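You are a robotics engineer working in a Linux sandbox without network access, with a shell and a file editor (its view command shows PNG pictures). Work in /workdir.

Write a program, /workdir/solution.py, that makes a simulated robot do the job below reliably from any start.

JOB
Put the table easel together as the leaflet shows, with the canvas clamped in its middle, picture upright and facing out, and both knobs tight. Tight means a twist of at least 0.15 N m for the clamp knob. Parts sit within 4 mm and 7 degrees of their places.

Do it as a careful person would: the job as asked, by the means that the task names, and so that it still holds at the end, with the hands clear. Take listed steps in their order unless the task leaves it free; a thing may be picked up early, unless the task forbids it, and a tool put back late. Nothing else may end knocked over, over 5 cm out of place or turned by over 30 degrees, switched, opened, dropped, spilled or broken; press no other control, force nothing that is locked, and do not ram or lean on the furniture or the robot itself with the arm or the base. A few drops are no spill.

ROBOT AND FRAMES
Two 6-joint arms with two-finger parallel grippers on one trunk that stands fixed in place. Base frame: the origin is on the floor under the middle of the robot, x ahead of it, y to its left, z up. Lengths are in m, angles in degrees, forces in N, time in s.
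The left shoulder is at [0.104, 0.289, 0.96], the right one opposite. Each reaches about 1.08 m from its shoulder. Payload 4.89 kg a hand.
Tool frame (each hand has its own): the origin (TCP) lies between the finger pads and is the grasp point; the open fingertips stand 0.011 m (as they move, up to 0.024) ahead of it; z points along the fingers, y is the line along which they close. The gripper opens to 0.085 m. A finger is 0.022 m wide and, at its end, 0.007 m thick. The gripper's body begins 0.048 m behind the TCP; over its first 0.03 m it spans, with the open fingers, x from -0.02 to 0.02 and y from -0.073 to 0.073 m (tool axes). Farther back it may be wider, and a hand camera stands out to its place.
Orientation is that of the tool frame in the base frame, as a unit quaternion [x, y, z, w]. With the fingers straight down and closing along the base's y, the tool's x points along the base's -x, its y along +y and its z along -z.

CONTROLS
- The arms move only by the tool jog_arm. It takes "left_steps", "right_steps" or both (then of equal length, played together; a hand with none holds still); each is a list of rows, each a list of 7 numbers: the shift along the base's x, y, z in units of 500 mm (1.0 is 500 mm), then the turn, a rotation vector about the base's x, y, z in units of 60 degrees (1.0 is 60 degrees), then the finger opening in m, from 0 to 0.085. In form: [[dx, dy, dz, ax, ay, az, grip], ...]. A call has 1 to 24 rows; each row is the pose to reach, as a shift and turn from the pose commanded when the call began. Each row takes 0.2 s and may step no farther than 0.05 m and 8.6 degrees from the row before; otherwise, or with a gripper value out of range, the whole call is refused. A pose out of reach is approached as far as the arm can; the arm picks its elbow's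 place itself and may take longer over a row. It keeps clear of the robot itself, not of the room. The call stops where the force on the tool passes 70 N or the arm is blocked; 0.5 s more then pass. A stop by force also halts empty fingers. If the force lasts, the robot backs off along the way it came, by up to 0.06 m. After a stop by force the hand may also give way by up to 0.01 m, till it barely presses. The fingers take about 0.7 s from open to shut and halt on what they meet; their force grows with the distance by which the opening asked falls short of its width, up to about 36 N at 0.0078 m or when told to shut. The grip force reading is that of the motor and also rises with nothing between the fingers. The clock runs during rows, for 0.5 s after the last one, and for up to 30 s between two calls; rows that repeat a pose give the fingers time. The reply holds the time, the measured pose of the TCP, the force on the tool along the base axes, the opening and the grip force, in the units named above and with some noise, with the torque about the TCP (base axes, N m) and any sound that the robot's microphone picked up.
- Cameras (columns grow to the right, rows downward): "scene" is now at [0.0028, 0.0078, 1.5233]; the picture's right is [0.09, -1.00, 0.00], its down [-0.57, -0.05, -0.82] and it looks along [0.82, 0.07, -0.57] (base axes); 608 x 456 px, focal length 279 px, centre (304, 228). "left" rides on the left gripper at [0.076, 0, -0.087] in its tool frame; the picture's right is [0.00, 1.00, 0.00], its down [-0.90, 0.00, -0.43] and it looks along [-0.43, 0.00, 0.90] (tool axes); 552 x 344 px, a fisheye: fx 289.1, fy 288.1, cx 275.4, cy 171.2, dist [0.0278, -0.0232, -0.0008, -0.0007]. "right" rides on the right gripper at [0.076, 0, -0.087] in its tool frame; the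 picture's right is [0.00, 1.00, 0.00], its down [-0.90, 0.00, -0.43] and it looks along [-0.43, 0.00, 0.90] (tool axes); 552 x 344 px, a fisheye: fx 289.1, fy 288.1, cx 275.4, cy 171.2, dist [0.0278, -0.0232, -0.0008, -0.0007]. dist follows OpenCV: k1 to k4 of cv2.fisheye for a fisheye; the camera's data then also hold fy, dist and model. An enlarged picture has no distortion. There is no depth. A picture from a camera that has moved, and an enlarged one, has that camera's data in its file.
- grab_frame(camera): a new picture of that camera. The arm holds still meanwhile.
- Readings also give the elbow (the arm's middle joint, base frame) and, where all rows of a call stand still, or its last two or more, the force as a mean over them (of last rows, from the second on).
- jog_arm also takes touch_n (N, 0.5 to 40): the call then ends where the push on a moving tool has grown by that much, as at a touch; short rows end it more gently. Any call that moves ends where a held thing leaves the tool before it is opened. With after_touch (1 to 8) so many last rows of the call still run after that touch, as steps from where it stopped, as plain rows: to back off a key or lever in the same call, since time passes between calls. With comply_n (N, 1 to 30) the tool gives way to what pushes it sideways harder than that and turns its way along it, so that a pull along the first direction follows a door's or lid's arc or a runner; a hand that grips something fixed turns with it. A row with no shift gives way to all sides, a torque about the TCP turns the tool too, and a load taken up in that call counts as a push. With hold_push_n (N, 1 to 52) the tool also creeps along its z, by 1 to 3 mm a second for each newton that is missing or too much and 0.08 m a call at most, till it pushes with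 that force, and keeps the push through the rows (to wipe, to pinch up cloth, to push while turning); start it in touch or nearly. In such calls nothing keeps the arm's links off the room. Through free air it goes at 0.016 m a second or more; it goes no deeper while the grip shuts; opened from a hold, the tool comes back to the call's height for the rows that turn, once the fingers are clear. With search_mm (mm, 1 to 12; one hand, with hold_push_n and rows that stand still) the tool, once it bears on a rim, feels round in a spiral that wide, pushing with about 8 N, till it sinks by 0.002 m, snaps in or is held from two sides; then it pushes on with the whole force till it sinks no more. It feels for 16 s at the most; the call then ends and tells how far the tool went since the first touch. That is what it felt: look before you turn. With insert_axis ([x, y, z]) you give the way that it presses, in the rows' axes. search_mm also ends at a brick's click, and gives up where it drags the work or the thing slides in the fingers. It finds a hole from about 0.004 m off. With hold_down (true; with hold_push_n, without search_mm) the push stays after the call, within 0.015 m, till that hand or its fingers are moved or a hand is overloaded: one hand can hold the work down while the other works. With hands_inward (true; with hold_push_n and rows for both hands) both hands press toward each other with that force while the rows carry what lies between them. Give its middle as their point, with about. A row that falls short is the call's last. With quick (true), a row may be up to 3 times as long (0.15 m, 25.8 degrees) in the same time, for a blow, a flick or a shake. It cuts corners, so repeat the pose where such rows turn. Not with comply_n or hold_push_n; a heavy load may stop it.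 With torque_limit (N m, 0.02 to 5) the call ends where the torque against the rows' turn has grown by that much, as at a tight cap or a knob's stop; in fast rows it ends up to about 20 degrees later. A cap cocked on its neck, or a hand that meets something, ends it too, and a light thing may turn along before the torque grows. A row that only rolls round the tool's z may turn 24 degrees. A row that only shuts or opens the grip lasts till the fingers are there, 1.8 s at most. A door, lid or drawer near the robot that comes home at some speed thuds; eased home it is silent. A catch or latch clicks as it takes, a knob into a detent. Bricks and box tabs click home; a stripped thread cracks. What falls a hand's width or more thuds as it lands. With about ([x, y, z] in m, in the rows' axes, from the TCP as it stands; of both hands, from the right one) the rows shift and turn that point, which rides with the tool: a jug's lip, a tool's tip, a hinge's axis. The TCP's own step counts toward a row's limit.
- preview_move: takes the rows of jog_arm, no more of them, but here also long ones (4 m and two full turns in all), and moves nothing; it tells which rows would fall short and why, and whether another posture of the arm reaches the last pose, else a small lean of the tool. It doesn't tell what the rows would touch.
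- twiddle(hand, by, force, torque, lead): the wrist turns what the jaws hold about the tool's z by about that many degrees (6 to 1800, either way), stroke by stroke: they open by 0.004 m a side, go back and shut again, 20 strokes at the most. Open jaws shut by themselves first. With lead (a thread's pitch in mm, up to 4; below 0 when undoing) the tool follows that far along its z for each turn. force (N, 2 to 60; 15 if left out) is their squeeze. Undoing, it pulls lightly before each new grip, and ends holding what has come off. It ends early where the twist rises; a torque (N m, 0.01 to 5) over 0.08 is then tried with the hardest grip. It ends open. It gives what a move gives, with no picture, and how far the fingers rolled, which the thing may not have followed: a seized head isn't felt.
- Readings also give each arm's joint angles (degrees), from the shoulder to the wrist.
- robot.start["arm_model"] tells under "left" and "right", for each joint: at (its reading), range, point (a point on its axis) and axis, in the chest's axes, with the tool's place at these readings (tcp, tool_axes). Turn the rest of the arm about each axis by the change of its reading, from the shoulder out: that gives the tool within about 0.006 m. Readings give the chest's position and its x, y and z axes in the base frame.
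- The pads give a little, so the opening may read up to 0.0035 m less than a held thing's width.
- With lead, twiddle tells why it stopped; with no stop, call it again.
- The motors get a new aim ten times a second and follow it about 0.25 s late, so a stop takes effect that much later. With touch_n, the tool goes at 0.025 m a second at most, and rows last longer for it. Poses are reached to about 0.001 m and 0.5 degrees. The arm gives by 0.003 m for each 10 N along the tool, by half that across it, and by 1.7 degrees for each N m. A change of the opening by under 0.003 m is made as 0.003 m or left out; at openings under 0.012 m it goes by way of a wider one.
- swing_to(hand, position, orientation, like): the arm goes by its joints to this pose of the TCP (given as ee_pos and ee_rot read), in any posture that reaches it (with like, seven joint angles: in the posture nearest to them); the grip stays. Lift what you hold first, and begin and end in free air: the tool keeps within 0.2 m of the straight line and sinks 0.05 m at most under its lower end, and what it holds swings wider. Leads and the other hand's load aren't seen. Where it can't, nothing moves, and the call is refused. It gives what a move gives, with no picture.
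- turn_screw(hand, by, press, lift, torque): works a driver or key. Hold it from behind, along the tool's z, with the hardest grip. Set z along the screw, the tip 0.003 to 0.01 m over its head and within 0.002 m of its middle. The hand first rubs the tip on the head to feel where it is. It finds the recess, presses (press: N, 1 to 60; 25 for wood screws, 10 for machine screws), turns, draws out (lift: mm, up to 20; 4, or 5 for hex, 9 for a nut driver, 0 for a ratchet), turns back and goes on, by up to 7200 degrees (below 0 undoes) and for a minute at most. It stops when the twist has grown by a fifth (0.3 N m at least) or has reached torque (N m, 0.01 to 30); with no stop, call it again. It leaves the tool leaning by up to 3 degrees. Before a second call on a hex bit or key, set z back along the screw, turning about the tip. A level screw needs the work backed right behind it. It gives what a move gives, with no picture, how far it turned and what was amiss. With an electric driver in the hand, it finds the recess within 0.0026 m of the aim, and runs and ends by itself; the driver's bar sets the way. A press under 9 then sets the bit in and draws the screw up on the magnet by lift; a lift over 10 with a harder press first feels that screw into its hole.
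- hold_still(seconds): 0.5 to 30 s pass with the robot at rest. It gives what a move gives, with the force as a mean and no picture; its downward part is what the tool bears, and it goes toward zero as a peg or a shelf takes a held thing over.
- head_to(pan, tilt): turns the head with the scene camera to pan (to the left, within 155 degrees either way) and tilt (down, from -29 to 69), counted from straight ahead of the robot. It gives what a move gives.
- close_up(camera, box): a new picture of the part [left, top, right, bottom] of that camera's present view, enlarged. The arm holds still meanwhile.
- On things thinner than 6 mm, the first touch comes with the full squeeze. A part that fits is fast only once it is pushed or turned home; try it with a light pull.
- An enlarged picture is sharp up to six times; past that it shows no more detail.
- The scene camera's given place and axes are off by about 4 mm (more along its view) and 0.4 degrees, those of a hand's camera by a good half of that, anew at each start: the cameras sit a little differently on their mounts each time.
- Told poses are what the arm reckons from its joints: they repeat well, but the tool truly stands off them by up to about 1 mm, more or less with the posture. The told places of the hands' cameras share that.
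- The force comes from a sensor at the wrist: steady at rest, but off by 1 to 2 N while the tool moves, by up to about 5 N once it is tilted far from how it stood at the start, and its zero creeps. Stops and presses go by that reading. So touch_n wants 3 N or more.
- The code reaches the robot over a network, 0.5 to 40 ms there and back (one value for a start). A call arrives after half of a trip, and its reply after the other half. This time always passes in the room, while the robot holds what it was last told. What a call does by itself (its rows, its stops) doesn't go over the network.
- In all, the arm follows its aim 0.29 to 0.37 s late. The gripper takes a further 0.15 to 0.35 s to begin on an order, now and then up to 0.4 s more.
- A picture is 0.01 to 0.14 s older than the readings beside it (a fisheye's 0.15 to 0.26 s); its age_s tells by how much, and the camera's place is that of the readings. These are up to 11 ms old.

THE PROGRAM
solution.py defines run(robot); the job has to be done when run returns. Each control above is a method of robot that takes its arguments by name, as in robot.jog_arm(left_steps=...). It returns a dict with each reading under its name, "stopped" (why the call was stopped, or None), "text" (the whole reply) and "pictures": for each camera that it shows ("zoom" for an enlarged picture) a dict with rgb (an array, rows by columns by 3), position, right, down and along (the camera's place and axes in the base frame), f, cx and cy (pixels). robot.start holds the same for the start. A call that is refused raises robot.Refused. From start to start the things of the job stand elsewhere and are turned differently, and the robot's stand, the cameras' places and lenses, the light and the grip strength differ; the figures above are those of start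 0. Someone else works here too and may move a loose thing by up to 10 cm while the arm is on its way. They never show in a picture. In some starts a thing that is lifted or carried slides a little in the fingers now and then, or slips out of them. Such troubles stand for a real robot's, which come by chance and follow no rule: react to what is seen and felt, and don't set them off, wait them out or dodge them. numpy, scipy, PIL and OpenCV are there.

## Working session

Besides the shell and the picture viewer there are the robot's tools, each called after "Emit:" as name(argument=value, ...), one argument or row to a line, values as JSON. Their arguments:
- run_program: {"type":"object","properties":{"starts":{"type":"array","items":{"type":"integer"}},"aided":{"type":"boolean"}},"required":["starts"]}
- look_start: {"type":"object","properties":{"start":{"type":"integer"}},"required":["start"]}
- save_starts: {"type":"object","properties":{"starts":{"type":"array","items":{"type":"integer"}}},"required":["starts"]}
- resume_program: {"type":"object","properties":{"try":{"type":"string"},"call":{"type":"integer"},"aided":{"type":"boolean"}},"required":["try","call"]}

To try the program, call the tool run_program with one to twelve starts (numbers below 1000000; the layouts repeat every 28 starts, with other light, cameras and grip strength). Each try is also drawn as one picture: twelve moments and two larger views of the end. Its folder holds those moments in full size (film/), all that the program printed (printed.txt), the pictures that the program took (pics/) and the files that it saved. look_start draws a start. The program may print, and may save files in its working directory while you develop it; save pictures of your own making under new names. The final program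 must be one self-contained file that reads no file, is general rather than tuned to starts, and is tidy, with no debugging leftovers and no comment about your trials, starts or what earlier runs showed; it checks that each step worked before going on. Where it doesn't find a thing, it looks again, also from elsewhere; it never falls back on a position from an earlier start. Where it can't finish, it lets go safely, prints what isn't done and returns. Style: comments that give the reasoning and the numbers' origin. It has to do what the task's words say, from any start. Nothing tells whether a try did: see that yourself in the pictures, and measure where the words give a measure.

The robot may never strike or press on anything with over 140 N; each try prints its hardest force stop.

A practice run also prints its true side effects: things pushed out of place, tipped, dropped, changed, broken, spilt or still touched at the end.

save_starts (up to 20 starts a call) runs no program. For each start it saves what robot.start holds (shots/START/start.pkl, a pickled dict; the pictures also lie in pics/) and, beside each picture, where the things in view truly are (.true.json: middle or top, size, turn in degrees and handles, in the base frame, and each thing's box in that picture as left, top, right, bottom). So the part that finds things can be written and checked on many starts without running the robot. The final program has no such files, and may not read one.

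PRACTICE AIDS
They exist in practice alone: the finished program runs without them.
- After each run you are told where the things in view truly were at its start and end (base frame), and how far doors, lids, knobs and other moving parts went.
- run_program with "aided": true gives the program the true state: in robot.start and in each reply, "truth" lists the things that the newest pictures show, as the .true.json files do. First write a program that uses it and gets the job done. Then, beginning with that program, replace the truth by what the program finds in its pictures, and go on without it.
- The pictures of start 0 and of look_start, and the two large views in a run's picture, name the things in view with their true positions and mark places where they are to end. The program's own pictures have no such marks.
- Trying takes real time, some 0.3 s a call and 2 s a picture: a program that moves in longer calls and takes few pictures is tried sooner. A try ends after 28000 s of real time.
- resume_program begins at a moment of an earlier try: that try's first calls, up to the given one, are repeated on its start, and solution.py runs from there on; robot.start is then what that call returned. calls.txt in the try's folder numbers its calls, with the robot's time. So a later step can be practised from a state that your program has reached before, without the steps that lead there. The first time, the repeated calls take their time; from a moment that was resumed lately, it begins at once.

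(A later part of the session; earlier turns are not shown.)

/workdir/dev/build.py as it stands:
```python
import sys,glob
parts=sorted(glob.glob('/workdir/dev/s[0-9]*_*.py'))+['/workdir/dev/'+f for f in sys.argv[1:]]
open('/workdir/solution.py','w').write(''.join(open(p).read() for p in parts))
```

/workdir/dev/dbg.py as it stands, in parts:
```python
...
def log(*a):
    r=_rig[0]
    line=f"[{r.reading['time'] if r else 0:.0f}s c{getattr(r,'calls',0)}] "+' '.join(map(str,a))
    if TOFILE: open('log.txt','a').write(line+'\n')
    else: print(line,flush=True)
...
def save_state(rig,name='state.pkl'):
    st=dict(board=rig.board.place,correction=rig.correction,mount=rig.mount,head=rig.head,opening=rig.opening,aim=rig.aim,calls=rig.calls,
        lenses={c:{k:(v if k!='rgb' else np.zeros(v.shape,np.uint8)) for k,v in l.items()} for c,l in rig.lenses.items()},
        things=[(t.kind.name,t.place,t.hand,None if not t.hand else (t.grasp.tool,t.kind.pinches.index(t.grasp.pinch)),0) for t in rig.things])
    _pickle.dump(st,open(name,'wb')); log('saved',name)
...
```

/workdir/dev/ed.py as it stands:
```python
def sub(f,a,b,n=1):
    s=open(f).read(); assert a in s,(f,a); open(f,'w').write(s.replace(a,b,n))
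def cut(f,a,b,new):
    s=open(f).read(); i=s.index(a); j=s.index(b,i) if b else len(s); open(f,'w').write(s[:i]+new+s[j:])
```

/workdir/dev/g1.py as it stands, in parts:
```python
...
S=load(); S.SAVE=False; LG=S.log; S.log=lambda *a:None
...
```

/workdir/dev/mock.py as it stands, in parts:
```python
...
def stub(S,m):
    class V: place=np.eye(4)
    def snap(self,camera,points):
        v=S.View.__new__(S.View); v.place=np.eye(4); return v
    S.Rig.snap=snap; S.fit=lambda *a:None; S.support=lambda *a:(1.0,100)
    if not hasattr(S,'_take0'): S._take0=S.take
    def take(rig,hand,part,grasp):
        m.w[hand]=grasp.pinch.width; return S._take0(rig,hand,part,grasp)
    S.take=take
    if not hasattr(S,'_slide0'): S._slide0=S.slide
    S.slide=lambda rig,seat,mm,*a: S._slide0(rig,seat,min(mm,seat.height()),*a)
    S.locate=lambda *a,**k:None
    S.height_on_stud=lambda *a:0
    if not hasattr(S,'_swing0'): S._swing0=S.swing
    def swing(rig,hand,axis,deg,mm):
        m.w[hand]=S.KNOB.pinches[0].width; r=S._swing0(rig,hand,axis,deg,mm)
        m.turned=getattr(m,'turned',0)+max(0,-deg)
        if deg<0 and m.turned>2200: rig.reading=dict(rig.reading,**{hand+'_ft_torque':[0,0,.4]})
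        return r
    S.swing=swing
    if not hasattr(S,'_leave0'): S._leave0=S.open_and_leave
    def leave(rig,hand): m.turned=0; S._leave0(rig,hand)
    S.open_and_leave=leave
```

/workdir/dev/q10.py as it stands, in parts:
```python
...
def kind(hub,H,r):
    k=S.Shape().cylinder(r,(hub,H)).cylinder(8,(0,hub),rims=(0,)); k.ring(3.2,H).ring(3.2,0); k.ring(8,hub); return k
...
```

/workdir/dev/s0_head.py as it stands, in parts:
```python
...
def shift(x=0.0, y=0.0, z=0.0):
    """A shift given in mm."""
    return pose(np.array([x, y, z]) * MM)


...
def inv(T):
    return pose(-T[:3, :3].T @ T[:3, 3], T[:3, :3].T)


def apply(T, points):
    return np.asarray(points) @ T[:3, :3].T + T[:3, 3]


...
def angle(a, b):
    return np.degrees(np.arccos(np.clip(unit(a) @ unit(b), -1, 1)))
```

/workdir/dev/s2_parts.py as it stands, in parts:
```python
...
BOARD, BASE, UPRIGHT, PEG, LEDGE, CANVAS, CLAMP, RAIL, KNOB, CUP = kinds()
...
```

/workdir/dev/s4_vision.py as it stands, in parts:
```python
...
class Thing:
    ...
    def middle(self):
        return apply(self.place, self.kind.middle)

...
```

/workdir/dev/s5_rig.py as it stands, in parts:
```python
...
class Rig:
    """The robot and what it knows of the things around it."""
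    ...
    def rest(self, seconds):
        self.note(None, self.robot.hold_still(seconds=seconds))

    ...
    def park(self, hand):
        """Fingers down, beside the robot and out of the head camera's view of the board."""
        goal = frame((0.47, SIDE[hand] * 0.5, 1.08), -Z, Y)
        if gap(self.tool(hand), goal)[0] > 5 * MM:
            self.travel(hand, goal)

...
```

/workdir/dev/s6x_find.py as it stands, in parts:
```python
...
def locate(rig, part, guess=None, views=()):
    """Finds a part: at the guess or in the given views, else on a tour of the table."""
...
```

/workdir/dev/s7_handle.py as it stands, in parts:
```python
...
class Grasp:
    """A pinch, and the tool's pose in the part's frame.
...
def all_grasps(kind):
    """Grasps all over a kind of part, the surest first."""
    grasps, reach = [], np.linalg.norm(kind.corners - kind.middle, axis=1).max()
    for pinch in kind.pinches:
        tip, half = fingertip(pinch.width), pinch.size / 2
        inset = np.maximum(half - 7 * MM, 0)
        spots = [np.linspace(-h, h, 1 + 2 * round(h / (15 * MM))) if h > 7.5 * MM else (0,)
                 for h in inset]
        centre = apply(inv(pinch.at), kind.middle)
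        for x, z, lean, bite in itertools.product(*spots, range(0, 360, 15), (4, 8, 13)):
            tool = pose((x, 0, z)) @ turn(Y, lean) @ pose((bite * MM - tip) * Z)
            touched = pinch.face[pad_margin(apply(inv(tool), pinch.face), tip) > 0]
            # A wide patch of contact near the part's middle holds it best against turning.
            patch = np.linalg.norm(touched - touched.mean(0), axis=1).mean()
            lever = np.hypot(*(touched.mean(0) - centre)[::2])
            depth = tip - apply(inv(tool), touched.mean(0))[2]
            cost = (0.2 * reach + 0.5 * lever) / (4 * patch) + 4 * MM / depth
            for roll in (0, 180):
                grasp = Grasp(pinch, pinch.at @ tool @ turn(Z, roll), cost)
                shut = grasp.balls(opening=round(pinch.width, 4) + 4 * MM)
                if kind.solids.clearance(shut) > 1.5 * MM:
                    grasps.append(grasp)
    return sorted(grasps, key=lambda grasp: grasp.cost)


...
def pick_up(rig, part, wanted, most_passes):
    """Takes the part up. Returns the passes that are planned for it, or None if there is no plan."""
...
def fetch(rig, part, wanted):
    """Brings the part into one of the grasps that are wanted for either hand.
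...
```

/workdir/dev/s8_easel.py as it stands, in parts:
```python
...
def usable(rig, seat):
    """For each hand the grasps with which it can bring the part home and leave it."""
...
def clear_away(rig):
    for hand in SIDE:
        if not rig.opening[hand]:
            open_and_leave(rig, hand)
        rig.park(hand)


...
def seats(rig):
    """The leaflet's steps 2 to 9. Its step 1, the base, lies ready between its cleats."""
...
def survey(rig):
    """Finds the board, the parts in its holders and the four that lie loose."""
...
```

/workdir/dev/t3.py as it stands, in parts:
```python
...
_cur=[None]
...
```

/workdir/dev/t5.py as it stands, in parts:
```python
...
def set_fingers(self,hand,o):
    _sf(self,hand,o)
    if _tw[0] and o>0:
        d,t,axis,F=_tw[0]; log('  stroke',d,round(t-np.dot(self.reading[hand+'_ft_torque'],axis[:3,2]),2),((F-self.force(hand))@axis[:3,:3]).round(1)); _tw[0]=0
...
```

```bash
cat /tmp/ga.txt /tmp/gb.txt | grep -v ' [0-9]* T ok'; ps aux | grep g1.py | head -3
```

```text
0 clamp [ -31. -335.   12.] 2 T T pass T pass ok 7s
0 knob [ 181. -273.   -3.] 180 any T down FAIL no grasp for the knob 115s
1 clamp [ -23. -225.    9.] 8 T T pass ok 3s
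2 clamp [ -15. -283.    8.] 8 T T pass ok 1s
2 knob [ 153. -305.    9.] 0 any T down any T down any T down any T down any T down any T down any T down any T down any T down FAIL the knob can't be brought into a useful grasp 158s
3 clamp [ -80. -340.    8.] 9 T T pass ok 5s
3 knob [ 171. -267.   -2.] 24 any T down any T down any T down any T down any T down any T down any T down any T down any T down FAIL the knob can't be brought into a useful grasp 162s
4 clamp [   7. -219.   13.] 0 T T pass T pass ok 5s
4 knob [  35. -363.    9.] 0 T T pass ok 1s
5 knob [  14. -203.    8.] 0 T T pass ok 4s
5 clamp [ 182. -273.    4.] 4 T T pass ok 5s
6 clamp [ 170. -234.    3.] 26 any T down any T down any T down any T down T T pass ok 85s
7 clamp [  58. -329.    8.] 9 any T down any T down any T down any T down T T pass ok 112s
8 clamp [   5. -342.   11.] 9 T T pass ok 5s
8 knob [-172. -172.   -1.] 42 any T down any T down any T down any T down any T down any T down any T down any T down any T down FAIL the knob can't be brought into a useful grasp 160s
9 clamp [  23. -242.   11.] 0 T T pass ok 3s
10 clamp [ -41. -358.    8.] 9 T T pass ok 3s
11 knob [  18. -154.    8.] 0 T T pass ok 4s
11 clamp [ 195. -301.    3.] 5 T T pass T pass ok 7s
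12 clamp [ -89. -253.    8.] 9 T T pass ok 2s
12 knob [  12. -338.    9.] 0 T T pass ok 3s
14 clamp [  45. -271.   11.] 0 T T pass ok 4s
14 cup [ 208. -176.    8.] 90 T T pass ok 5s
15 clamp [ -38. -304.    9.] 11 T T pass ok 4s
15 knob [ 173. -231.    2.] 89 any T down any T down any T down any T down any T down any T down any T down any T down any T down FAIL the knob can't be brought into a useful grasp 153s
16 clamp [ -60. -229.    8.] 9 T T pass ok 1s
16 knob [ 116. -150.    8.] 0 any T down any T down any T down any T down any T down any T down any T down any T down any T down FAIL the knob can't be brought into a useful grasp 175s
16 knob [ -12. -389.    8.] 0 T T pass ok 2s
17 clamp [  55. -320.    8.] 9 T T pass ok 5s
17 knob [ 187. -215.   -3.] 0 any T down any T down any T down any T down any T down any T down any T down any T down any T down FAIL the knob can't be brought into a useful grasp 171s
18 clamp [ -35. -226.    8.] 9 T T pass ok 1s
18 knob [  75. -147.    8.] 0 any T down any T down any T down any T down any T down any T down any T down any T down any T down FAIL the knob can't be brought into a useful grasp 153s
19 clamp [  15. -186.   11.] 0 T T pass T pass ok 3s
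19 knob [ 174. -328.    1.] 89 T T pass ok 3s
20 clamp [   1. -270.   11.] 0 T T pass ok 5s
21 clamp [   1. -270.   11.] 0 T T pass ok 6s
21 knob [ -21. -153.    8.] 0 T T pass ok 2s
21 knob [ 179. -208.   -3.] 1 any T down any T down any T down any T down any T down any T down any T down any T down any T down FAIL the knob can't be brought into a useful grasp 179s
22 clamp [  -0. -178.    8.] 9 T T pass ok 4s
22 knob [   8. -388.    8.] 0 T T pass ok 3s
23 clamp [ -26. -233.   11.] 0 T T pass ok 3s
24 clamp [  -2. -218.   11.] 0 T T pass ok 2s
agent     7196  0.0  0.0   4320  2648 ?        S    18:31   0:00 grep g1.py
```

```bash
cd /workdir/dev; pkill -f g1.py; cat > /tmp/e.py <<'E'
from ed import *
sub('mock.py',"    S.locate=lambda *a,**k:None\n","""    def locate(rig,part,guess=None,views=()):
        part.place=part.rested=S.shift(z=10)@guess
    S.locate=locate
""")
E
PYTHONPATH=. python3 /tmp/e.py; (timeout 500 python3 g1.py 0 2 3 6 7 8 12 13 > /tmp/ga.txt 2>&1 &) ; timeout 500 python3 g1.py 15 16 17 18 21 24 25 26 27 > /tmp/gb.txt 2>&1; sleep 10; cat /tmp/ga.txt /tmp/gb.txt | grep -v ' [0-9]* T ok'
```

```text
0 clamp [ -31. -335.   12.] 2 T T pass T pass ok 7s
15 clamp [ -38. -304.    9.] 11 T T pass ok 5s
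15 knob [ 173. -231.    2.] 89 any T down T ok 10s
16 clamp [ -60. -229.    8.] 9 T T pass ok 1s
16 knob [ 116. -150.    8.] 0 any T down T ok 11s
16 knob [ -12. -389.    8.] 0 T T pass ok 1s
17 clamp [  55. -320.    8.] 9 T T pass ok 2s
17 knob [ 187. -215.   -3.] 0 any T down T ok 13s
18 clamp [ -35. -226.    8.] 9 T T pass ok 1s
18 knob [  75. -147.    8.] 0 any T down T ok 11s
21 clamp [   1. -270.   11.] 0 T T pass ok 4s
21 knob [ -21. -153.    8.] 0 T T pass ok 2s
21 knob [ 179. -208.   -3.] 1 any T down T ok 13s
24 clamp [  -2. -218.   11.] 0 T T pass ok 5s
24 knob [ 182. -199.   -4.] 0 any T down T ok 15s
24 knob [-171. -285.   -2.] 23 any T down T ok 24s
25 clamp [  25. -163.    8.] 9 T T pass ok 6s
26 clamp [ 191. -248.    3.] 17 any T down T T pass ok 16s
27 clamp [ -63. -166.    8.] 9 T T pass ok 3s
27 knob [  58. -199.    8.] 0 T T pass ok 2s
```

```bash
cat /tmp/ga.txt; ps aux | grep g1.py | head -3
```

```text
0 clamp [ -31. -335.   12.] 2 T T pass T pass ok 7s
0 cup [ -48. -193.   22.] 1 T ok 1s
0 knob [-148. -304.    8.] 0 T ok 0s
agent     7219  0.0  0.0   7696  3212 ?        S    18:31   0:00 timeout 500 python3 g1.py 0 2 3 6 7 8 12 13
agent     7251  0.0  0.0   4320  2636 ?        S    18:34   0:00 grep g1.py
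```

```bash
cd /workdir/dev; pkill -f g1.py; sed -i 's/range(0, 360, 15), (4, 8, 13)):/range(0, 360, 15), (2, 4, 8, 13)):/' s7_handle.py; python3 build.py dbg.py t3.py t5.py; (timeout 300 python3 g1.py 0 2 3 6  > /tmp/ga.txt 2>&1 &) ; timeout 300 python3 g1.py 7 8 12 13 > /tmp/gb.txt 2>&1; sleep 10; cat /tmp/ga.txt /tmp/gb.txt | grep -v ' [0-9]* T ok'
```

```text
0 clamp [ -31. -335.   12.] 2 T T pass T pass ok 11s
0 knob [ 181. -273.   -3.] 180 T T pass ok 8s
2 clamp [ -15. -283.    8.] 8 T T pass ok 4s
2 knob [ 153. -305.    9.] 0 any T down T ok 16s
3 clamp [ -80. -340.    8.] 9 T T pass ok 4s
3 knob [ 171. -267.   -2.] 24 any T down T ok 13s
6 clamp [ 170. -234.    3.] 26 any T down T T pass ok 14s
7 clamp [  58. -329.    8.] 9 any T down T T pass ok 23s
8 clamp [   5. -342.   11.] 9 T T pass ok 3s
8 knob [-172. -172.   -1.] 42 any T down T ok 26s
12 clamp [ -89. -253.    8.] 9 T T pass ok 1s
12 knob [  12. -338.    9.] 0 T T pass ok 1s
12 knob [  64. -271.    9.] 0 any T down T ok 15s
13 clamp [ -36. -348.    8.] 9 T T pass ok 3s
13 knob [ -16. -204.    8.] 0 T T pass ok 2s
13 knob [ 172. -286.    0.] 90 any T down T ok 11s
```

```bash
cd /workdir/dev; cat > t10.py <<'E'
def wanted_for(rig,part):
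    keep=[(t,t.place) for t in rig.things]; u=globals()['usable']; globals()['usable']=lambda *a:{'left':[Grasp(CANVAS.pinches[0],np.eye(4))]}
    for seat in seats(rig):
        if seat.part is part: break
        seat.part.place=seat.place()
    globals()['usable']=u; w=usable(rig,seat)
    for t,p in keep: t.place=p
    return seat,w
def dump(rig,part):
    hand=part.hand; rig.park(hand); part.hand=None; rig.set_fingers(hand,0.085); part.place=shift(z=-700)@part.place
def run(robot):
    rig=Rig(robot); survey(rig); canvas=next(t for t in rig.things if t.kind is CANVAS)
    for t in rig.things[-4:]: log('FOUND',t.kind.name,None if t.place is None else ((apply(inv(rig.board.place),t.middle())*1000).round(),round(angle(t.place[:3,2],Z))))
    pick_up(rig,canvas,{'left':[],'right':all_grasps(CANVAS)},0); dump(rig,canvas); save_state(rig,'state1.pkl')
    for part in rig.things[-4:]:
        x=apply(inv(rig.board.place),part.middle())[0]
        if not(x>0.15 or x<-0.165 or (part.kind is CLAMP and x>0.05)): continue
        seat,w=wanted_for(rig,part); _cur[0]=seat
        for attempt in range(4):
            try:
                rig.whim=0.4*max(0,attempt-1)
                if attempt:
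                    try: rig.rest(1.5)
                    except Setback: pass
                    if not part.hand: clear_away(rig); locate(rig,part,part.rested)
                fetch(rig,part,w); log('FETCHED',part.kind.name,attempt); dump(rig,part); break
            except Setback as e: log('Setback',e)
E
python3 build.py dbg.py t3.py t5.py t10.py
```

```text
(no output)
```

Emit:
run_program(
  starts=[0,3,6,7,13,15,26,5,19,27,8,24],
  aided=true,
)

```text
start 0: the program crashed; ended at 155 s after 54 calls; force stops 0; side effects: none; picture: runs/028_start0/film.png
truly, at the start (base frame, m): easel upright middle [0.785, 0.406, 0.757], turned -90.0 degrees; ledge peg middle [0.665, 0.251, 0.768], turned -90.0 degrees; easel upright middle [0.785, 0.346, 0.757], turned -90.0 degrees; ledge peg middle [0.665, 0.151, 0.768], turned -90.0 degrees; easel ledge middle [0.755, 0.477, 0.753], turned 0.0 degrees; painted canvas middle [0.895, -0.079, 0.807], turned -90.0 degrees; canvas clamp middle [0.754, -0.134, 0.753], turned -106.0 degrees; easel top rail middle [0.755, 0.566, 0.748], turned 0.0 degrees; rinsing cup middle [0.737, 0.008, 0.763], turned -155.0 degrees; clamp knob middle [0.637, -0.103, 0.75], turned 14.0 degrees; manikin hand middle [0.755, -0.284, 0.764], turned -90.0 degrees
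truly, at the end (base frame, m): easel upright middle [0.785, 0.406, 0.757], turned -90.0 degrees; ledge peg middle [0.665, 0.251, 0.768], turned -90.0 degrees; easel upright middle [0.785, 0.346, 0.757], turned -90.0 degrees; ledge peg middle [0.665, 0.151, 0.768], turned -90.0 degrees; easel ledge middle [0.755, 0.477, 0.753], turned 0.0 degrees; painted canvas middle [0.901, -0.066, 0.807], turned -90.0 degrees; canvas clamp middle [0.754, -0.134, 0.753], turned -106.0 degrees; easel top rail middle [0.755, 0.566, 0.748], turned 0.0 degrees; rinsing cup middle [0.737, 0.008, 0.763], turned -155.0 degrees; clamp knob middle [0.637, -0.103, 0.75], turned 14.0 degrees; clamp knob middle [0.966, -0.073, 0.738], turned 163.0 degrees; manikin hips middle [0.855, -0.274, 0.777], turned -90.0 degrees; easel base middle [0.822, 0.201, 0.776], turned -90.0 degrees; easel parts board middle [0.785, 0.201, 0.75], turned -90.0 degrees; manikin hand middle [0.755, -0.284, 0.764], turned -90.0 degrees; manikin thigh middle [0.855, -0.351, 0.788], turned -90.0 degrees
Traceback (most recent call last):
  File "solution.py", line 2519, in run
    pick_up(rig,canvas,{'left':[],'right':all_grasps(CANVAS)},0); dump(rig,canvas); save_state(rig,'state1.pkl')
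    ~~~~~~~^^^^^^^^^^^^^^^^^^^^^^^^^^^^^^^^^^^^^^^^^^^^^^^^^^^^^
  File "solution.py", line 1681, in pick_up
    rig.travel(hand, above)
    ~~~~~~~~~~^^^^^^^^^^^^^
  File "solution.py", line 912, in travel
    raise Setback(f"the {hand} arm was stopped on its way")
<run_path>.Setback: the right arm was stopped on its way

start 3: the program crashed; ended at 157 s after 58 calls; force stops 0; side effects: ea canvas is still touched; picture: runs/028_start3/film.png
truly, at the start (base frame, m): easel upright middle [0.835, 0.356, 0.757], turned -90.0 degrees; ledge peg middle [0.715, 0.201, 0.768], turned -90.0 degrees; easel upright middle [0.835, 0.296, 0.757], turned -90.0 degrees; ledge peg middle [0.715, 0.101, 0.768], turned -90.0 degrees; easel ledge middle [0.805, 0.427, 0.753], turned 0.0 degrees; painted canvas middle [0.945, -0.129, 0.807], turned -90.0 degrees; canvas clamp middle [0.755, -0.19, 0.75], turned -178.0 degrees; easel top rail middle [0.805, 0.516, 0.748], turned 0.0 degrees; rinsing cup middle [0.696, -0.083, 0.763], turned -81.0 degrees; clamp knob middle [0.782, -0.129, 0.75], turned 76.0 degrees; manikin hand middle [0.805, -0.334, 0.764], turned -90.0 degrees; manikin waist middle [0.723, -0.429, 0.751], turned -90.0 degrees; easel parts board middle [0.835, 0.151, 0.75], turned -90.0 degrees; manikin forearm middle [0.805, -0.399, 0.77], turned -90.0 degrees; easel base middle [0.872, 0.151, 0.776], turned -90.0 degrees
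truly, at the end (base frame, m): easel upright middle [0.835, 0.356, 0.757], turned -90.0 degrees; ledge peg middle [0.715, 0.201, 0.768], turned -90.0 degrees; easel upright middle [0.835, 0.296, 0.757], turned -90.0 degrees; easel ledge middle [0.805, 0.427, 0.753], turned 0.0 degrees; painted canvas middle [0.945, -0.124, 0.828], turned -103.0 degrees; canvas clamp middle [0.755, -0.19, 0.75], turned -178.0 degrees; easel top rail middle [0.805, 0.516, 0.748], turned 0.0 degrees; rinsing cup middle [0.696, -0.083, 0.763], turned -81.0 degrees; clamp knob middle [0.782, -0.129, 0.75], turned 76.0 degrees; clamp knob middle [1.006, -0.117, 0.74], turned -115.0 degrees; easel base middle [0.872, 0.151, 0.776], turned -90.0 degrees; manikin hips middle [0.905, -0.324, 0.777], turned -90.0 degrees; easel parts board middle [0.835, 0.151, 0.75], turned -90.0 degrees; manikin hand middle [0.805, -0.334, 0.764], turned -90.0 degrees; manikin thigh middle [0.905, -0.401, 0.788], turned -90.0 degrees; manikin forearm middle [0.805, -0.399, 0.77], turned -90.0 degrees
Traceback (most recent call last):
  File "solution.py", line 2519, in run
    pick_up(rig,canvas,{'left':[],'right':all_grasps(CANVAS)},0); dump(rig,canvas); save_state(rig,'state1.pkl')
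    ~~~~~~~^^^^^^^^^^^^^^^^^^^^^^^^^^^^^^^^^^^^^^^^^^^^^^^^^^^^^
  File "solution.py", line 1681, in pick_up
    rig.travel(hand, above)
    ~~~~~~~~~~^^^^^^^^^^^^^
  File "solution.py", line 912, in travel
    raise Setback(f"the {hand} arm was stopped on its way")
<run_path>.Setback: the right arm was stopped on its way

start 6: the program ran to its end; ended at 400 s after 129 calls; force stops 0; side effects: ea canvas on the floor; picture: runs/028_start6/film.png
truly, at the start (base frame, m): easel upright middle [0.835, 0.306, 0.757], turned -90.0 degrees; ledge peg middle [0.715, 0.151, 0.768], turned -90.0 degrees; easel upright middle [0.835, 0.246, 0.757], turned -90.0 degrees; ledge peg middle [0.715, 0.051, 0.768], turned -90.0 degrees; easel ledge middle [0.805, 0.377, 0.753], turned 0.0 degrees; painted canvas middle [0.945, -0.179, 0.807], turned -90.0 degrees; canvas clamp middle [1.005, -0.133, 0.745], turned -93.0 degrees; easel top rail middle [0.805, 0.466, 0.748], turned 0.0 degrees; rinsing cup middle [0.789, -0.056, 0.763], turned 94.0 degrees; clamp knob middle [0.775, -0.125, 0.75], turned 30.0 degrees; clamp knob middle [0.684, -0.143, 0.75], turned -19.0 degrees; manikin hand middle [0.805, -0.384, 0.764], turned -90.0 degrees; manikin waist middle [0.723, -0.479, 0.751], turned -90.0 degrees; manikin forearm middle [0.805, -0.449, 0.77], turned -90.0 degrees; manikin hips middle [0.905, -0.374, 0.777], turned -90.0 degrees; manikin upper arm middle [0.805, -0.514, 0.776], turned -90.0 degrees
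truly, at the end (base frame, m): easel upright middle [0.835, 0.306, 0.757], turned -90.0 degrees; ledge peg middle [0.715, 0.151, 0.768], turned -90.0 degrees; easel upright middle [0.835, 0.246, 0.757], turned -90.0 degrees; ledge peg middle [0.715, 0.051, 0.768], turned -90.0 degrees; easel ledge middle [0.805, 0.377, 0.753], turned 0.0 degrees; painted canvas middle [0.848, -0.501, 0.065], turned -179.0 degrees; canvas clamp middle [1.012, -0.132, 0.745], turned -100.0 degrees; easel top rail middle [0.805, 0.466, 0.748], turned 0.0 degrees; rinsing cup middle [0.789, -0.056, 0.763], turned 94.0 degrees; clamp knob middle [0.775, -0.125, 0.75], turned 30.0 degrees; clamp knob middle [0.684, -0.143, 0.75], turned -19.0 degrees; manikin hips middle [0.905, -0.374, 0.777], turned -90.0 degrees; easel base middle [0.872, 0.101, 0.776], turned -90.0 degrees; easel parts board middle [0.835, 0.101, 0.75], turned -90.0 degrees; manikin hand middle [0.805, -0.384, 0.764], turned -90.0 degrees; manikin thigh middle [0.905, -0.451, 0.788], turned -90.0 degrees

start 7: the program ran to its end; ended at 286 s after 103 calls; force stops 0; side effects: ea canvas on the floor; ea clamp on the floor; picture: runs/028_start7/film.png
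truly, at the start (base frame, m): easel upright middle [0.885, 0.356, 0.757], turned -90.0 degrees; ledge peg middle [0.765, 0.201, 0.768], turned -90.0 degrees; easel upright middle [0.885, 0.296, 0.757], turned -90.0 degrees; ledge peg middle [0.765, 0.101, 0.768], turned -90.0 degrees; easel ledge middle [0.855, 0.427, 0.753], turned 0.0 degrees; painted canvas middle [0.995, -0.129, 0.807], turned -90.0 degrees; canvas clamp middle [0.943, -0.178, 0.75], turned -86.0 degrees; easel top rail middle [0.855, 0.516, 0.748], turned 0.0 degrees; rinsing cup middle [0.77, -0.099, 0.763], turned 38.0 degrees; clamp knob middle [0.848, -0.158, 0.75], turned 81.0 degrees; clamp knob middle [0.73, -0.024, 0.75], turned 42.0 degrees; manikin hand middle [0.855, -0.334, 0.764], turned -90.0 degrees
truly, at the end (base frame, m): easel upright middle [0.885, 0.355, 0.757], turned -90.0 degrees; ledge peg middle [0.765, 0.201, 0.768], turned -90.0 degrees; easel upright middle [0.885, 0.295, 0.757], turned -90.0 degrees; ledge peg middle [0.764, 0.101, 0.768], turned -90.0 degrees; easel ledge middle [0.855, 0.427, 0.753], turned 0.0 degrees; painted canvas middle [0.529, -0.359, 0.008], turned 90.0 degrees; canvas clamp middle [0.464, 0.191, 0.024], turned 16.0 degrees; easel top rail middle [0.855, 0.515, 0.748], turned 0.0 degrees; rinsing cup middle [0.769, -0.099, 0.763], turned 38.0 degrees; clamp knob middle [0.847, -0.159, 0.75], turned 81.0 degrees; clamp knob middle [0.729, -0.024, 0.75], turned 42.0 degrees; manikin hand middle [0.855, -0.334, 0.764], turned -90.0 degrees; manikin hips middle [0.955, -0.324, 0.777], turned -90.0 degrees; manikin forearm middle [0.855, -0.399, 0.77], turned -90.0 degrees; easel parts board middle [0.884, 0.15, 0.75], turned -90.0 degrees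; easel base middle [0.921, 0.15, 0.776], turned -90.0 degrees

start 13: the program ran to its end; ended at 363 s after 134 calls; force stops 0; side effects: ea knob0 on the floor; ea canvas on the floor; picture: runs/028_start13/film.png
truly, at the start (base frame, m): easel upright middle [0.885, 0.406, 0.757], turned -90.0 degrees; ledge peg middle [0.765, 0.251, 0.768], turned -90.0 degrees; easel upright middle [0.885, 0.346, 0.757], turned -90.0 degrees; ledge peg middle [0.765, 0.151, 0.768], turned -90.0 degrees; easel ledge middle [0.855, 0.477, 0.753], turned 0.0 degrees; painted canvas middle [0.995, -0.079, 0.807], turned -90.0 degrees; canvas clamp middle [0.849, -0.147, 0.75], turned -95.0 degrees; easel top rail middle [0.855, 0.566, 0.748], turned 0.0 degrees; rinsing cup middle [0.73, -0.145, 0.763], turned -161.0 degrees; clamp knob middle [0.869, -0.003, 0.75], turned 103.0 degrees; easel parts board middle [0.885, 0.201, 0.75], turned -90.0 degrees; manikin hand middle [0.855, -0.284, 0.764], turned -90.0 degrees
truly, at the end (base frame, m): easel upright middle [0.885, 0.406, 0.757], turned -90.0 degrees; ledge peg middle [0.765, 0.251, 0.768], turned -90.0 degrees; easel upright middle [0.885, 0.346, 0.757], turned -90.0 degrees; ledge peg middle [0.765, 0.151, 0.768], turned -90.0 degrees; easel ledge middle [0.855, 0.477, 0.753], turned 0.0 degrees; painted canvas middle [0.563, -0.753, 0.008], turned -48.0 degrees; canvas clamp middle [0.849, -0.147, 0.75], turned -95.0 degrees; easel top rail middle [0.855, 0.566, 0.748], turned 0.0 degrees; rinsing cup middle [0.73, -0.145, 0.763], turned -161.0 degrees; clamp knob middle [1.008, 1.19, 0.069], turned -177.0 degrees; clamp knob middle [0.869, -0.003, 0.75], turned 103.0 degrees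; easel parts board middle [0.885, 0.201, 0.75], turned -90.0 degrees; easel base middle [0.922, 0.201, 0.776], turned -90.0 degrees; manikin hand middle [0.855, -0.284, 0.764], turned -90.0 degrees; manikin hips middle [0.955, -0.274, 0.777], turned -90.0 degrees; manikin forearm middle [0.855, -0.349, 0.77], turned -90.0 degrees

start 15: the program ran to its end; ended at 201 s after 71 calls; force stops 0; side effects: ea canvas on the floor; picture: runs/028_start15/film.png
truly, at the start (base frame, m): easel upright middle [0.785, 0.356, 0.757], turned -90.0 degrees; ledge peg middle [0.665, 0.201, 0.768], turned -90.0 degrees; easel upright middle [0.785, 0.296, 0.757], turned -90.0 degrees; ledge peg middle [0.665, 0.101, 0.768], turned -90.0 degrees; easel ledge middle [0.755, 0.427, 0.753], turned 0.0 degrees; painted canvas middle [0.895, -0.129, 0.807], turned -90.0 degrees; canvas clamp middle [0.747, -0.153, 0.75], turned 94.0 degrees; easel top rail middle [0.755, 0.516, 0.748], turned 0.0 degrees; rinsing cup middle [0.661, -0.228, 0.763], turned 127.0 degrees; clamp knob middle [0.663, -0.161, 0.75], turned 142.0 degrees; clamp knob middle [0.958, -0.08, 0.743], turned 50.0 degrees; manikin hand middle [0.755, -0.334, 0.764], turned -90.0 degrees; manikin waist middle [0.673, -0.429, 0.751], turned -90.0 degrees; manikin forearm middle [0.755, -0.399, 0.77], turned -90.0 degrees; manikin hips middle [0.855, -0.324, 0.777], turned -90.0 degrees; easel parts board middle [0.785, 0.151, 0.75], turned -90.0 degrees
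truly, at the end (base frame, m): easel upright middle [0.785, 0.356, 0.757], turned -90.0 degrees; ledge peg middle [0.665, 0.201, 0.768], turned -90.0 degrees; easel upright middle [0.785, 0.296, 0.757], turned -90.0 degrees; ledge peg middle [0.665, 0.101, 0.768], turned -90.0 degrees; easel ledge middle [0.755, 0.427, 0.753], turned 0.0 degrees; painted canvas middle [-0.085, -0.465, 0.067], turned 177.0 degrees; canvas clamp middle [0.747, -0.153, 0.75], turned 94.0 degrees; easel top rail middle [0.755, 0.516, 0.748], turned 0.0 degrees; rinsing cup middle [0.661, -0.228, 0.763], turned 127.0 degrees; clamp knob middle [0.663, -0.161, 0.75], turned 142.0 degrees; clamp knob middle [0.958, -0.08, 0.743], turned 50.0 degrees; manikin waist middle [0.673, -0.429, 0.751], turned -90.0 degrees; manikin upper arm middle [0.755, -0.464, 0.776], turned -90.0 degrees; manikin forearm middle [0.755, -0.399, 0.77], turned -90.0 degrees

start 26: the program ran to its end; ended at 362 s after 133 calls; force stops 0; side effects: ea canvas on the floor; ea clamp on the floor; picture: runs/028_start26/film.png
truly, at the start (base frame, m): easel upright middle [0.835, 0.406, 0.757], turned -90.0 degrees; ledge peg middle [0.715, 0.251, 0.768], turned -90.0 degrees; easel upright middle [0.835, 0.346, 0.757], turned -90.0 degrees; ledge peg middle [0.715, 0.151, 0.768], turned -90.0 degrees; easel ledge middle [0.805, 0.477, 0.753], turned 0.0 degrees; painted canvas middle [0.945, -0.079, 0.807], turned -90.0 degrees; canvas clamp middle [1.026, -0.047, 0.745], turned -98.0 degrees; easel top rail middle [0.805, 0.566, 0.748], turned 0.0 degrees; rinsing cup middle [0.771, -0.105, 0.763], turned -132.0 degrees; clamp knob middle [0.681, -0.124, 0.75], turned -171.0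 degrees; clamp knob middle [0.701, -0.198, 0.75], turned -24.0 degrees; manikin hand middle [0.805, -0.284, 0.764], turned -90.0 degrees; manikin waist middle [0.723, -0.379, 0.751], turned -90.0 degrees
truly, at the end (base frame, m): easel upright middle [0.835, 0.406, 0.757], turned -90.0 degrees; ledge peg middle [0.715, 0.251, 0.768], turned -90.0 degrees; easel upright middle [0.835, 0.346, 0.757], turned -90.0 degrees; ledge peg middle [0.715, 0.151, 0.768], turned -90.0 degrees; easel ledge middle [0.805, 0.477, 0.753], turned 0.0 degrees; painted canvas middle [0.718, -0.536, 0.08], turned 90.0 degrees; canvas clamp middle [0.499, 0.179, 0.011], turned 15.0 degrees; easel top rail middle [0.805, 0.566, 0.748], turned 0.0 degrees; rinsing cup middle [0.771, -0.105, 0.763], turned -132.0 degrees; clamp knob middle [0.681, -0.124, 0.75], turned -171.0 degrees; clamp knob middle [0.701, -0.198, 0.75], turned -24.0 degrees; easel parts board middle [0.835, 0.201, 0.75], turned -90.0 degrees; easel base middle [0.872, 0.201, 0.776], turned -90.0 degrees; manikin hand middle [0.805, -0.284, 0.764], turned -90.0 degrees; manikin hips middle [0.905, -0.274, 0.777], turned -90.0 degrees; manikin forearm middle [0.805, -0.349, 0.77], turned -90.0 degrees

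start 5: the program ran to its end; ended at 280 s after 107 calls; force stops 0; side effects: ea canvas on the floor; ea clamp on the floor; picture: runs/028_start5/film.png
truly, at the start (base frame, m): easel upright middle [0.785, 0.356, 0.757], turned -90.0 degrees; ledge peg middle [0.665, 0.201, 0.768], turned -90.0 degrees; easel upright middle [0.785, 0.296, 0.757], turned -90.0 degrees; ledge peg middle [0.665, 0.101, 0.768], turned -90.0 degrees; easel ledge middle [0.755, 0.427, 0.753], turned 0.0 degrees; painted canvas middle [0.895, -0.129, 0.807], turned -90.0 degrees; easel top rail middle [0.755, 0.516, 0.748], turned 0.0 degrees; rinsing cup middle [0.769, -0.234, 0.763], turned 58.0 degrees; clamp knob middle [0.799, -0.052, 0.75], turned -15.0 degrees; clamp knob middle [0.631, -0.068, 0.75], turned 165.0 degrees; manikin hand middle [0.755, -0.334, 0.764], turned -90.0 degrees; manikin forearm middle [0.755, -0.399, 0.77], turned -90.0 degrees; manikin waist middle [0.673, -0.429, 0.751], turned -90.0 degrees; manikin hips middle [0.855, -0.324, 0.777], turned -90.0 degrees; manikin upper arm middle [0.755, -0.464, 0.776], turned -90.0 degrees; manikin thigh middle [0.855, -0.401, 0.788], turned -90.0 degrees
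truly, at the end (base frame, m): easel upright middle [0.785, 0.356, 0.757], turned -90.0 degrees; ledge peg middle [0.665, 0.201, 0.768], turned -90.0 degrees; easel upright middle [0.785, 0.296, 0.757], turned -90.0 degrees; ledge peg middle [0.665, 0.101, 0.768], turned -90.0 degrees; easel ledge middle [0.755, 0.427, 0.753], turned 0.0 degrees; painted canvas middle [-0.086, -0.463, 0.065], turned 176.0 degrees; canvas clamp middle [0.494, -0.799, 0.008], turned 1.0 degrees; easel top rail middle [0.755, 0.516, 0.748], turned 0.0 degrees; rinsing cup middle [0.769, -0.234, 0.763], turned 58.0 degrees; clamp knob middle [0.799, -0.052, 0.75], turned -15.0 degrees; clamp knob middle [0.631, -0.068, 0.75], turned 165.0 degrees; easel base middle [0.822, 0.151, 0.776], turned -90.0 degrees; easel parts board middle [0.785, 0.151, 0.75], turned -90.0 degrees; easel leaflet middle [1.056, 0.369, 0.863], turned -90.0 degrees; manikin waist middle [0.673, -0.429, 0.751], turned -90.0 degrees; manikin upper arm middle [0.755, -0.464, 0.776], turned -90.0 degrees

start 19: the program ran to its end; ended at 269 s after 104 calls; force stops 0; side effects: ea knob1 on the floor; ea canvas on the floor; picture: runs/028_start19/film.png
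truly, at the start (base frame, m): easel upright middle [0.835, 0.306, 0.757], turned -90.0 degrees; ledge peg middle [0.715, 0.151, 0.768], turned -90.0 degrees; easel upright middle [0.835, 0.246, 0.757], turned -90.0 degrees; ledge peg middle [0.715, 0.051, 0.768], turned -90.0 degrees; easel ledge middle [0.805, 0.377, 0.753], turned 0.0 degrees; painted canvas middle [0.945, -0.179, 0.807], turned -90.0 degrees; canvas clamp middle [0.85, -0.085, 0.753], turned -129.0 degrees; easel top rail middle [0.805, 0.466, 0.748], turned 0.0 degrees; rinsing cup middle [0.712, -0.294, 0.763], turned 69.0 degrees; clamp knob middle [0.721, -0.183, 0.75], turned -78.0 degrees; manikin hand middle [0.805, -0.384, 0.764], turned -90.0 degrees; manikin waist middle [0.723, -0.479, 0.751], turned -90.0 degrees
truly, at the end (base frame, m): easel upright middle [0.835, 0.306, 0.757], turned -90.0 degrees; ledge peg middle [0.715, 0.151, 0.768], turned -90.0 degrees; easel upright middle [0.835, 0.246, 0.757], turned -90.0 degrees; ledge peg middle [0.715, 0.051, 0.768], turned -90.0 degrees; easel ledge middle [0.805, 0.377, 0.753], turned 0.0 degrees; painted canvas middle [0.006, -0.469, 0.065], turned -5.0 degrees; canvas clamp middle [0.85, -0.085, 0.753], turned -129.0 degrees; easel top rail middle [0.805, 0.466, 0.748], turned 0.0 degrees; rinsing cup middle [0.712, -0.294, 0.763], turned 69.0 degrees; clamp knob middle [0.721, -0.183, 0.75], turned -78.0 degrees; clamp knob middle [0.638, 0.394, 0.02], turned 167.0 degrees; easel parts board middle [0.835, 0.101, 0.75], turned -90.0 degrees; easel base middle [0.872, 0.101, 0.776], turned -90.0 degrees

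start 27: the program ran to its end; ended at 209 s after 80 calls; force stops 0; side effects: ea canvas on the floor; ea cup on the floor; picture: runs/028_start27/film.png
truly, at the start (base frame, m): easel upright middle [0.835, 0.306, 0.757], turned -90.0 degrees; ledge peg middle [0.715, 0.151, 0.768], turned -90.0 degrees; easel upright middle [0.835, 0.246, 0.757], turned -90.0 degrees; ledge peg middle [0.715, 0.051, 0.768], turned -90.0 degrees; easel ledge middle [0.805, 0.377, 0.753], turned 0.0 degrees; painted canvas middle [0.945, -0.179, 0.807], turned -90.0 degrees; canvas clamp middle [0.772, -0.065, 0.75], turned -165.0 degrees; easel top rail middle [0.805, 0.466, 0.748], turned 0.0 degrees; clamp knob middle [0.761, -0.268, 0.75], turned -85.0 degrees; clamp knob middle [0.893, -0.098, 0.75], turned -37.0 degrees
truly, at the end (base frame, m): easel upright middle [0.835, 0.306, 0.757], turned -90.0 degrees; ledge peg middle [0.715, 0.151, 0.768], turned -90.0 degrees; easel upright middle [0.835, 0.246, 0.757], turned -90.0 degrees; ledge peg middle [0.715, 0.051, 0.768], turned -90.0 degrees; easel ledge middle [0.805, 0.377, 0.753], turned 0.0 degrees; painted canvas middle [0.986, -0.439, 0.08], turned 165.0 degrees; canvas clamp middle [0.772, -0.065, 0.75], turned -165.0 degrees; easel top rail middle [0.805, 0.466, 0.748], turned 0.0 degrees; rinsing cup middle [-0.697, -0.551, 0.028], turned 83.0 degrees; clamp knob middle [0.761, -0.268, 0.75], turned -85.0 degrees; clamp knob middle [0.893, -0.098, 0.75], turned -37.0 degrees; manikin waist middle [0.723, -0.479, 0.751], turned -90.0 degrees

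start 8: the program ran to its end; ended at 234 s after 85 calls; force stops 0; side effects: ea knob1 on the floor; ea canvas on the floor; picture: runs/028_start8/film.png
truly, at the start (base frame, m): easel upright middle [0.835, 0.306, 0.757], turned -90.0 degrees; ledge peg middle [0.715, 0.151, 0.768], turned -90.0 degrees; easel upright middle [0.835, 0.246, 0.757], turned -90.0 degrees; ledge peg middle [0.715, 0.051, 0.768], turned -90.0 degrees; easel ledge middle [0.805, 0.377, 0.753], turned 0.0 degrees; painted canvas middle [0.945, -0.179, 0.807], turned -90.0 degrees; canvas clamp middle [0.84, -0.241, 0.753], turned 81.0 degrees; easel top rail middle [0.805, 0.466, 0.748], turned 0.0 degrees; rinsing cup middle [0.765, -0.201, 0.763], turned -134.0 degrees; clamp knob middle [0.785, -0.099, 0.75], turned 132.0 degrees; clamp knob middle [0.663, -0.071, 0.741], turned -2.0 degrees; manikin hand middle [0.805, -0.384, 0.764], turned -90.0 degrees; manikin waist middle [0.723, -0.479, 0.751], turned -90.0 degrees; manikin forearm middle [0.805, -0.449, 0.77], turned -90.0 degrees; manikin hips middle [0.905, -0.374, 0.777], turned -90.0 degrees; manikin upper arm middle [0.805, -0.514, 0.776], turned -90.0 degrees
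truly, at the end (base frame, m): easel upright middle [0.835, 0.306, 0.757], turned -90.0 degrees; ledge peg middle [0.715, 0.151, 0.768], turned -90.0 degrees; easel upright middle [0.835, 0.246, 0.757], turned -90.0 degrees; ledge peg middle [0.715, 0.051, 0.768], turned -90.0 degrees; easel ledge middle [0.805, 0.377, 0.753], turned 0.0 degrees; painted canvas middle [0.085, -0.467, 0.065], turned -2.0 degrees; canvas clamp middle [0.84, -0.241, 0.753], turned 81.0 degrees; easel top rail middle [0.805, 0.466, 0.748], turned 0.0 degrees; rinsing cup middle [0.765, -0.201, 0.763], turned -134.0 degrees; clamp knob middle [0.785, -0.099, 0.75], turned 132.0 degrees; clamp knob middle [0.237, 0.745, 0.026], turned -40.0 degrees; manikin hand middle [0.805, -0.384, 0.764], turned -90.0 degrees; manikin hips middle [0.905, -0.374, 0.777], turned -90.0 degrees; easel base middle [0.872, 0.101, 0.776], turned -90.0 degrees; easel parts board middle [0.835, 0.101, 0.75], turned -90.0 degrees; manikin forearm middle [0.805, -0.449, 0.77], turned -90.0 degrees

start 24: the program ran to its end; ended at 360 s after 131 calls; force stops 0; side effects: ea knob0 on the floor; ea knob1 on the floor; ea canvas on the floor; picture: runs/028_start24/film.png
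truly, at the start (base frame, m): easel upright middle [0.785, 0.306, 0.757], turned -90.0 degrees; ledge peg middle [0.665, 0.151, 0.768], turned -90.0 degrees; easel upright middle [0.785, 0.246, 0.757], turned -90.0 degrees; ledge peg middle [0.665, 0.051, 0.768], turned -90.0 degrees; easel ledge middle [0.755, 0.377, 0.753], turned 0.0 degrees; painted canvas middle [0.895, -0.179, 0.807], turned -90.0 degrees; canvas clamp middle [0.783, -0.117, 0.753], turned 161.0 degrees; easel top rail middle [0.755, 0.466, 0.748], turned 0.0 degrees; rinsing cup middle [0.844, -0.269, 0.763], turned 116.0 degrees; clamp knob middle [0.967, -0.098, 0.738], turned 133.0 degrees; clamp knob middle [0.614, -0.184, 0.74], turned 8.0 degrees; easel base middle [0.822, 0.101, 0.776], turned -90.0 degrees; easel parts board middle [0.785, 0.101, 0.75], turned -90.0 degrees
truly, at the end (base frame, m): easel upright middle [0.785, 0.306, 0.757], turned -90.0 degrees; ledge peg middle [0.665, 0.151, 0.768], turned -90.0 degrees; easel upright middle [0.785, 0.246, 0.757], turned -90.0 degrees; ledge peg middle [0.665, 0.051, 0.768], turned -90.0 degrees; easel ledge middle [0.755, 0.377, 0.753], turned 0.0 degrees; painted canvas middle [0.464, -0.496, 0.065], turned 2.0 degrees; canvas clamp middle [0.783, -0.117, 0.753], turned 161.0 degrees; easel top rail middle [0.755, 0.466, 0.748], turned 0.0 degrees; rinsing cup middle [0.844, -0.269, 0.763], turned 116.0 degrees; clamp knob middle [0.578, 0.498, 0.045], turned -146.0 degrees; clamp knob middle [0.115, 1.551, 0.008], turned -134.0 degrees; manikin waist middle [0.673, -0.479, 0.751], turned -90.0 degrees; manikin upper arm middle [0.755, -0.514, 0.776], turned -90.0 degrees; manikin forearm middle [0.755, -0.449, 0.77],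 turned -90.0 degrees; manikin hand middle [0.755, -0.384, 0.764], turned -90.0 degrees
```

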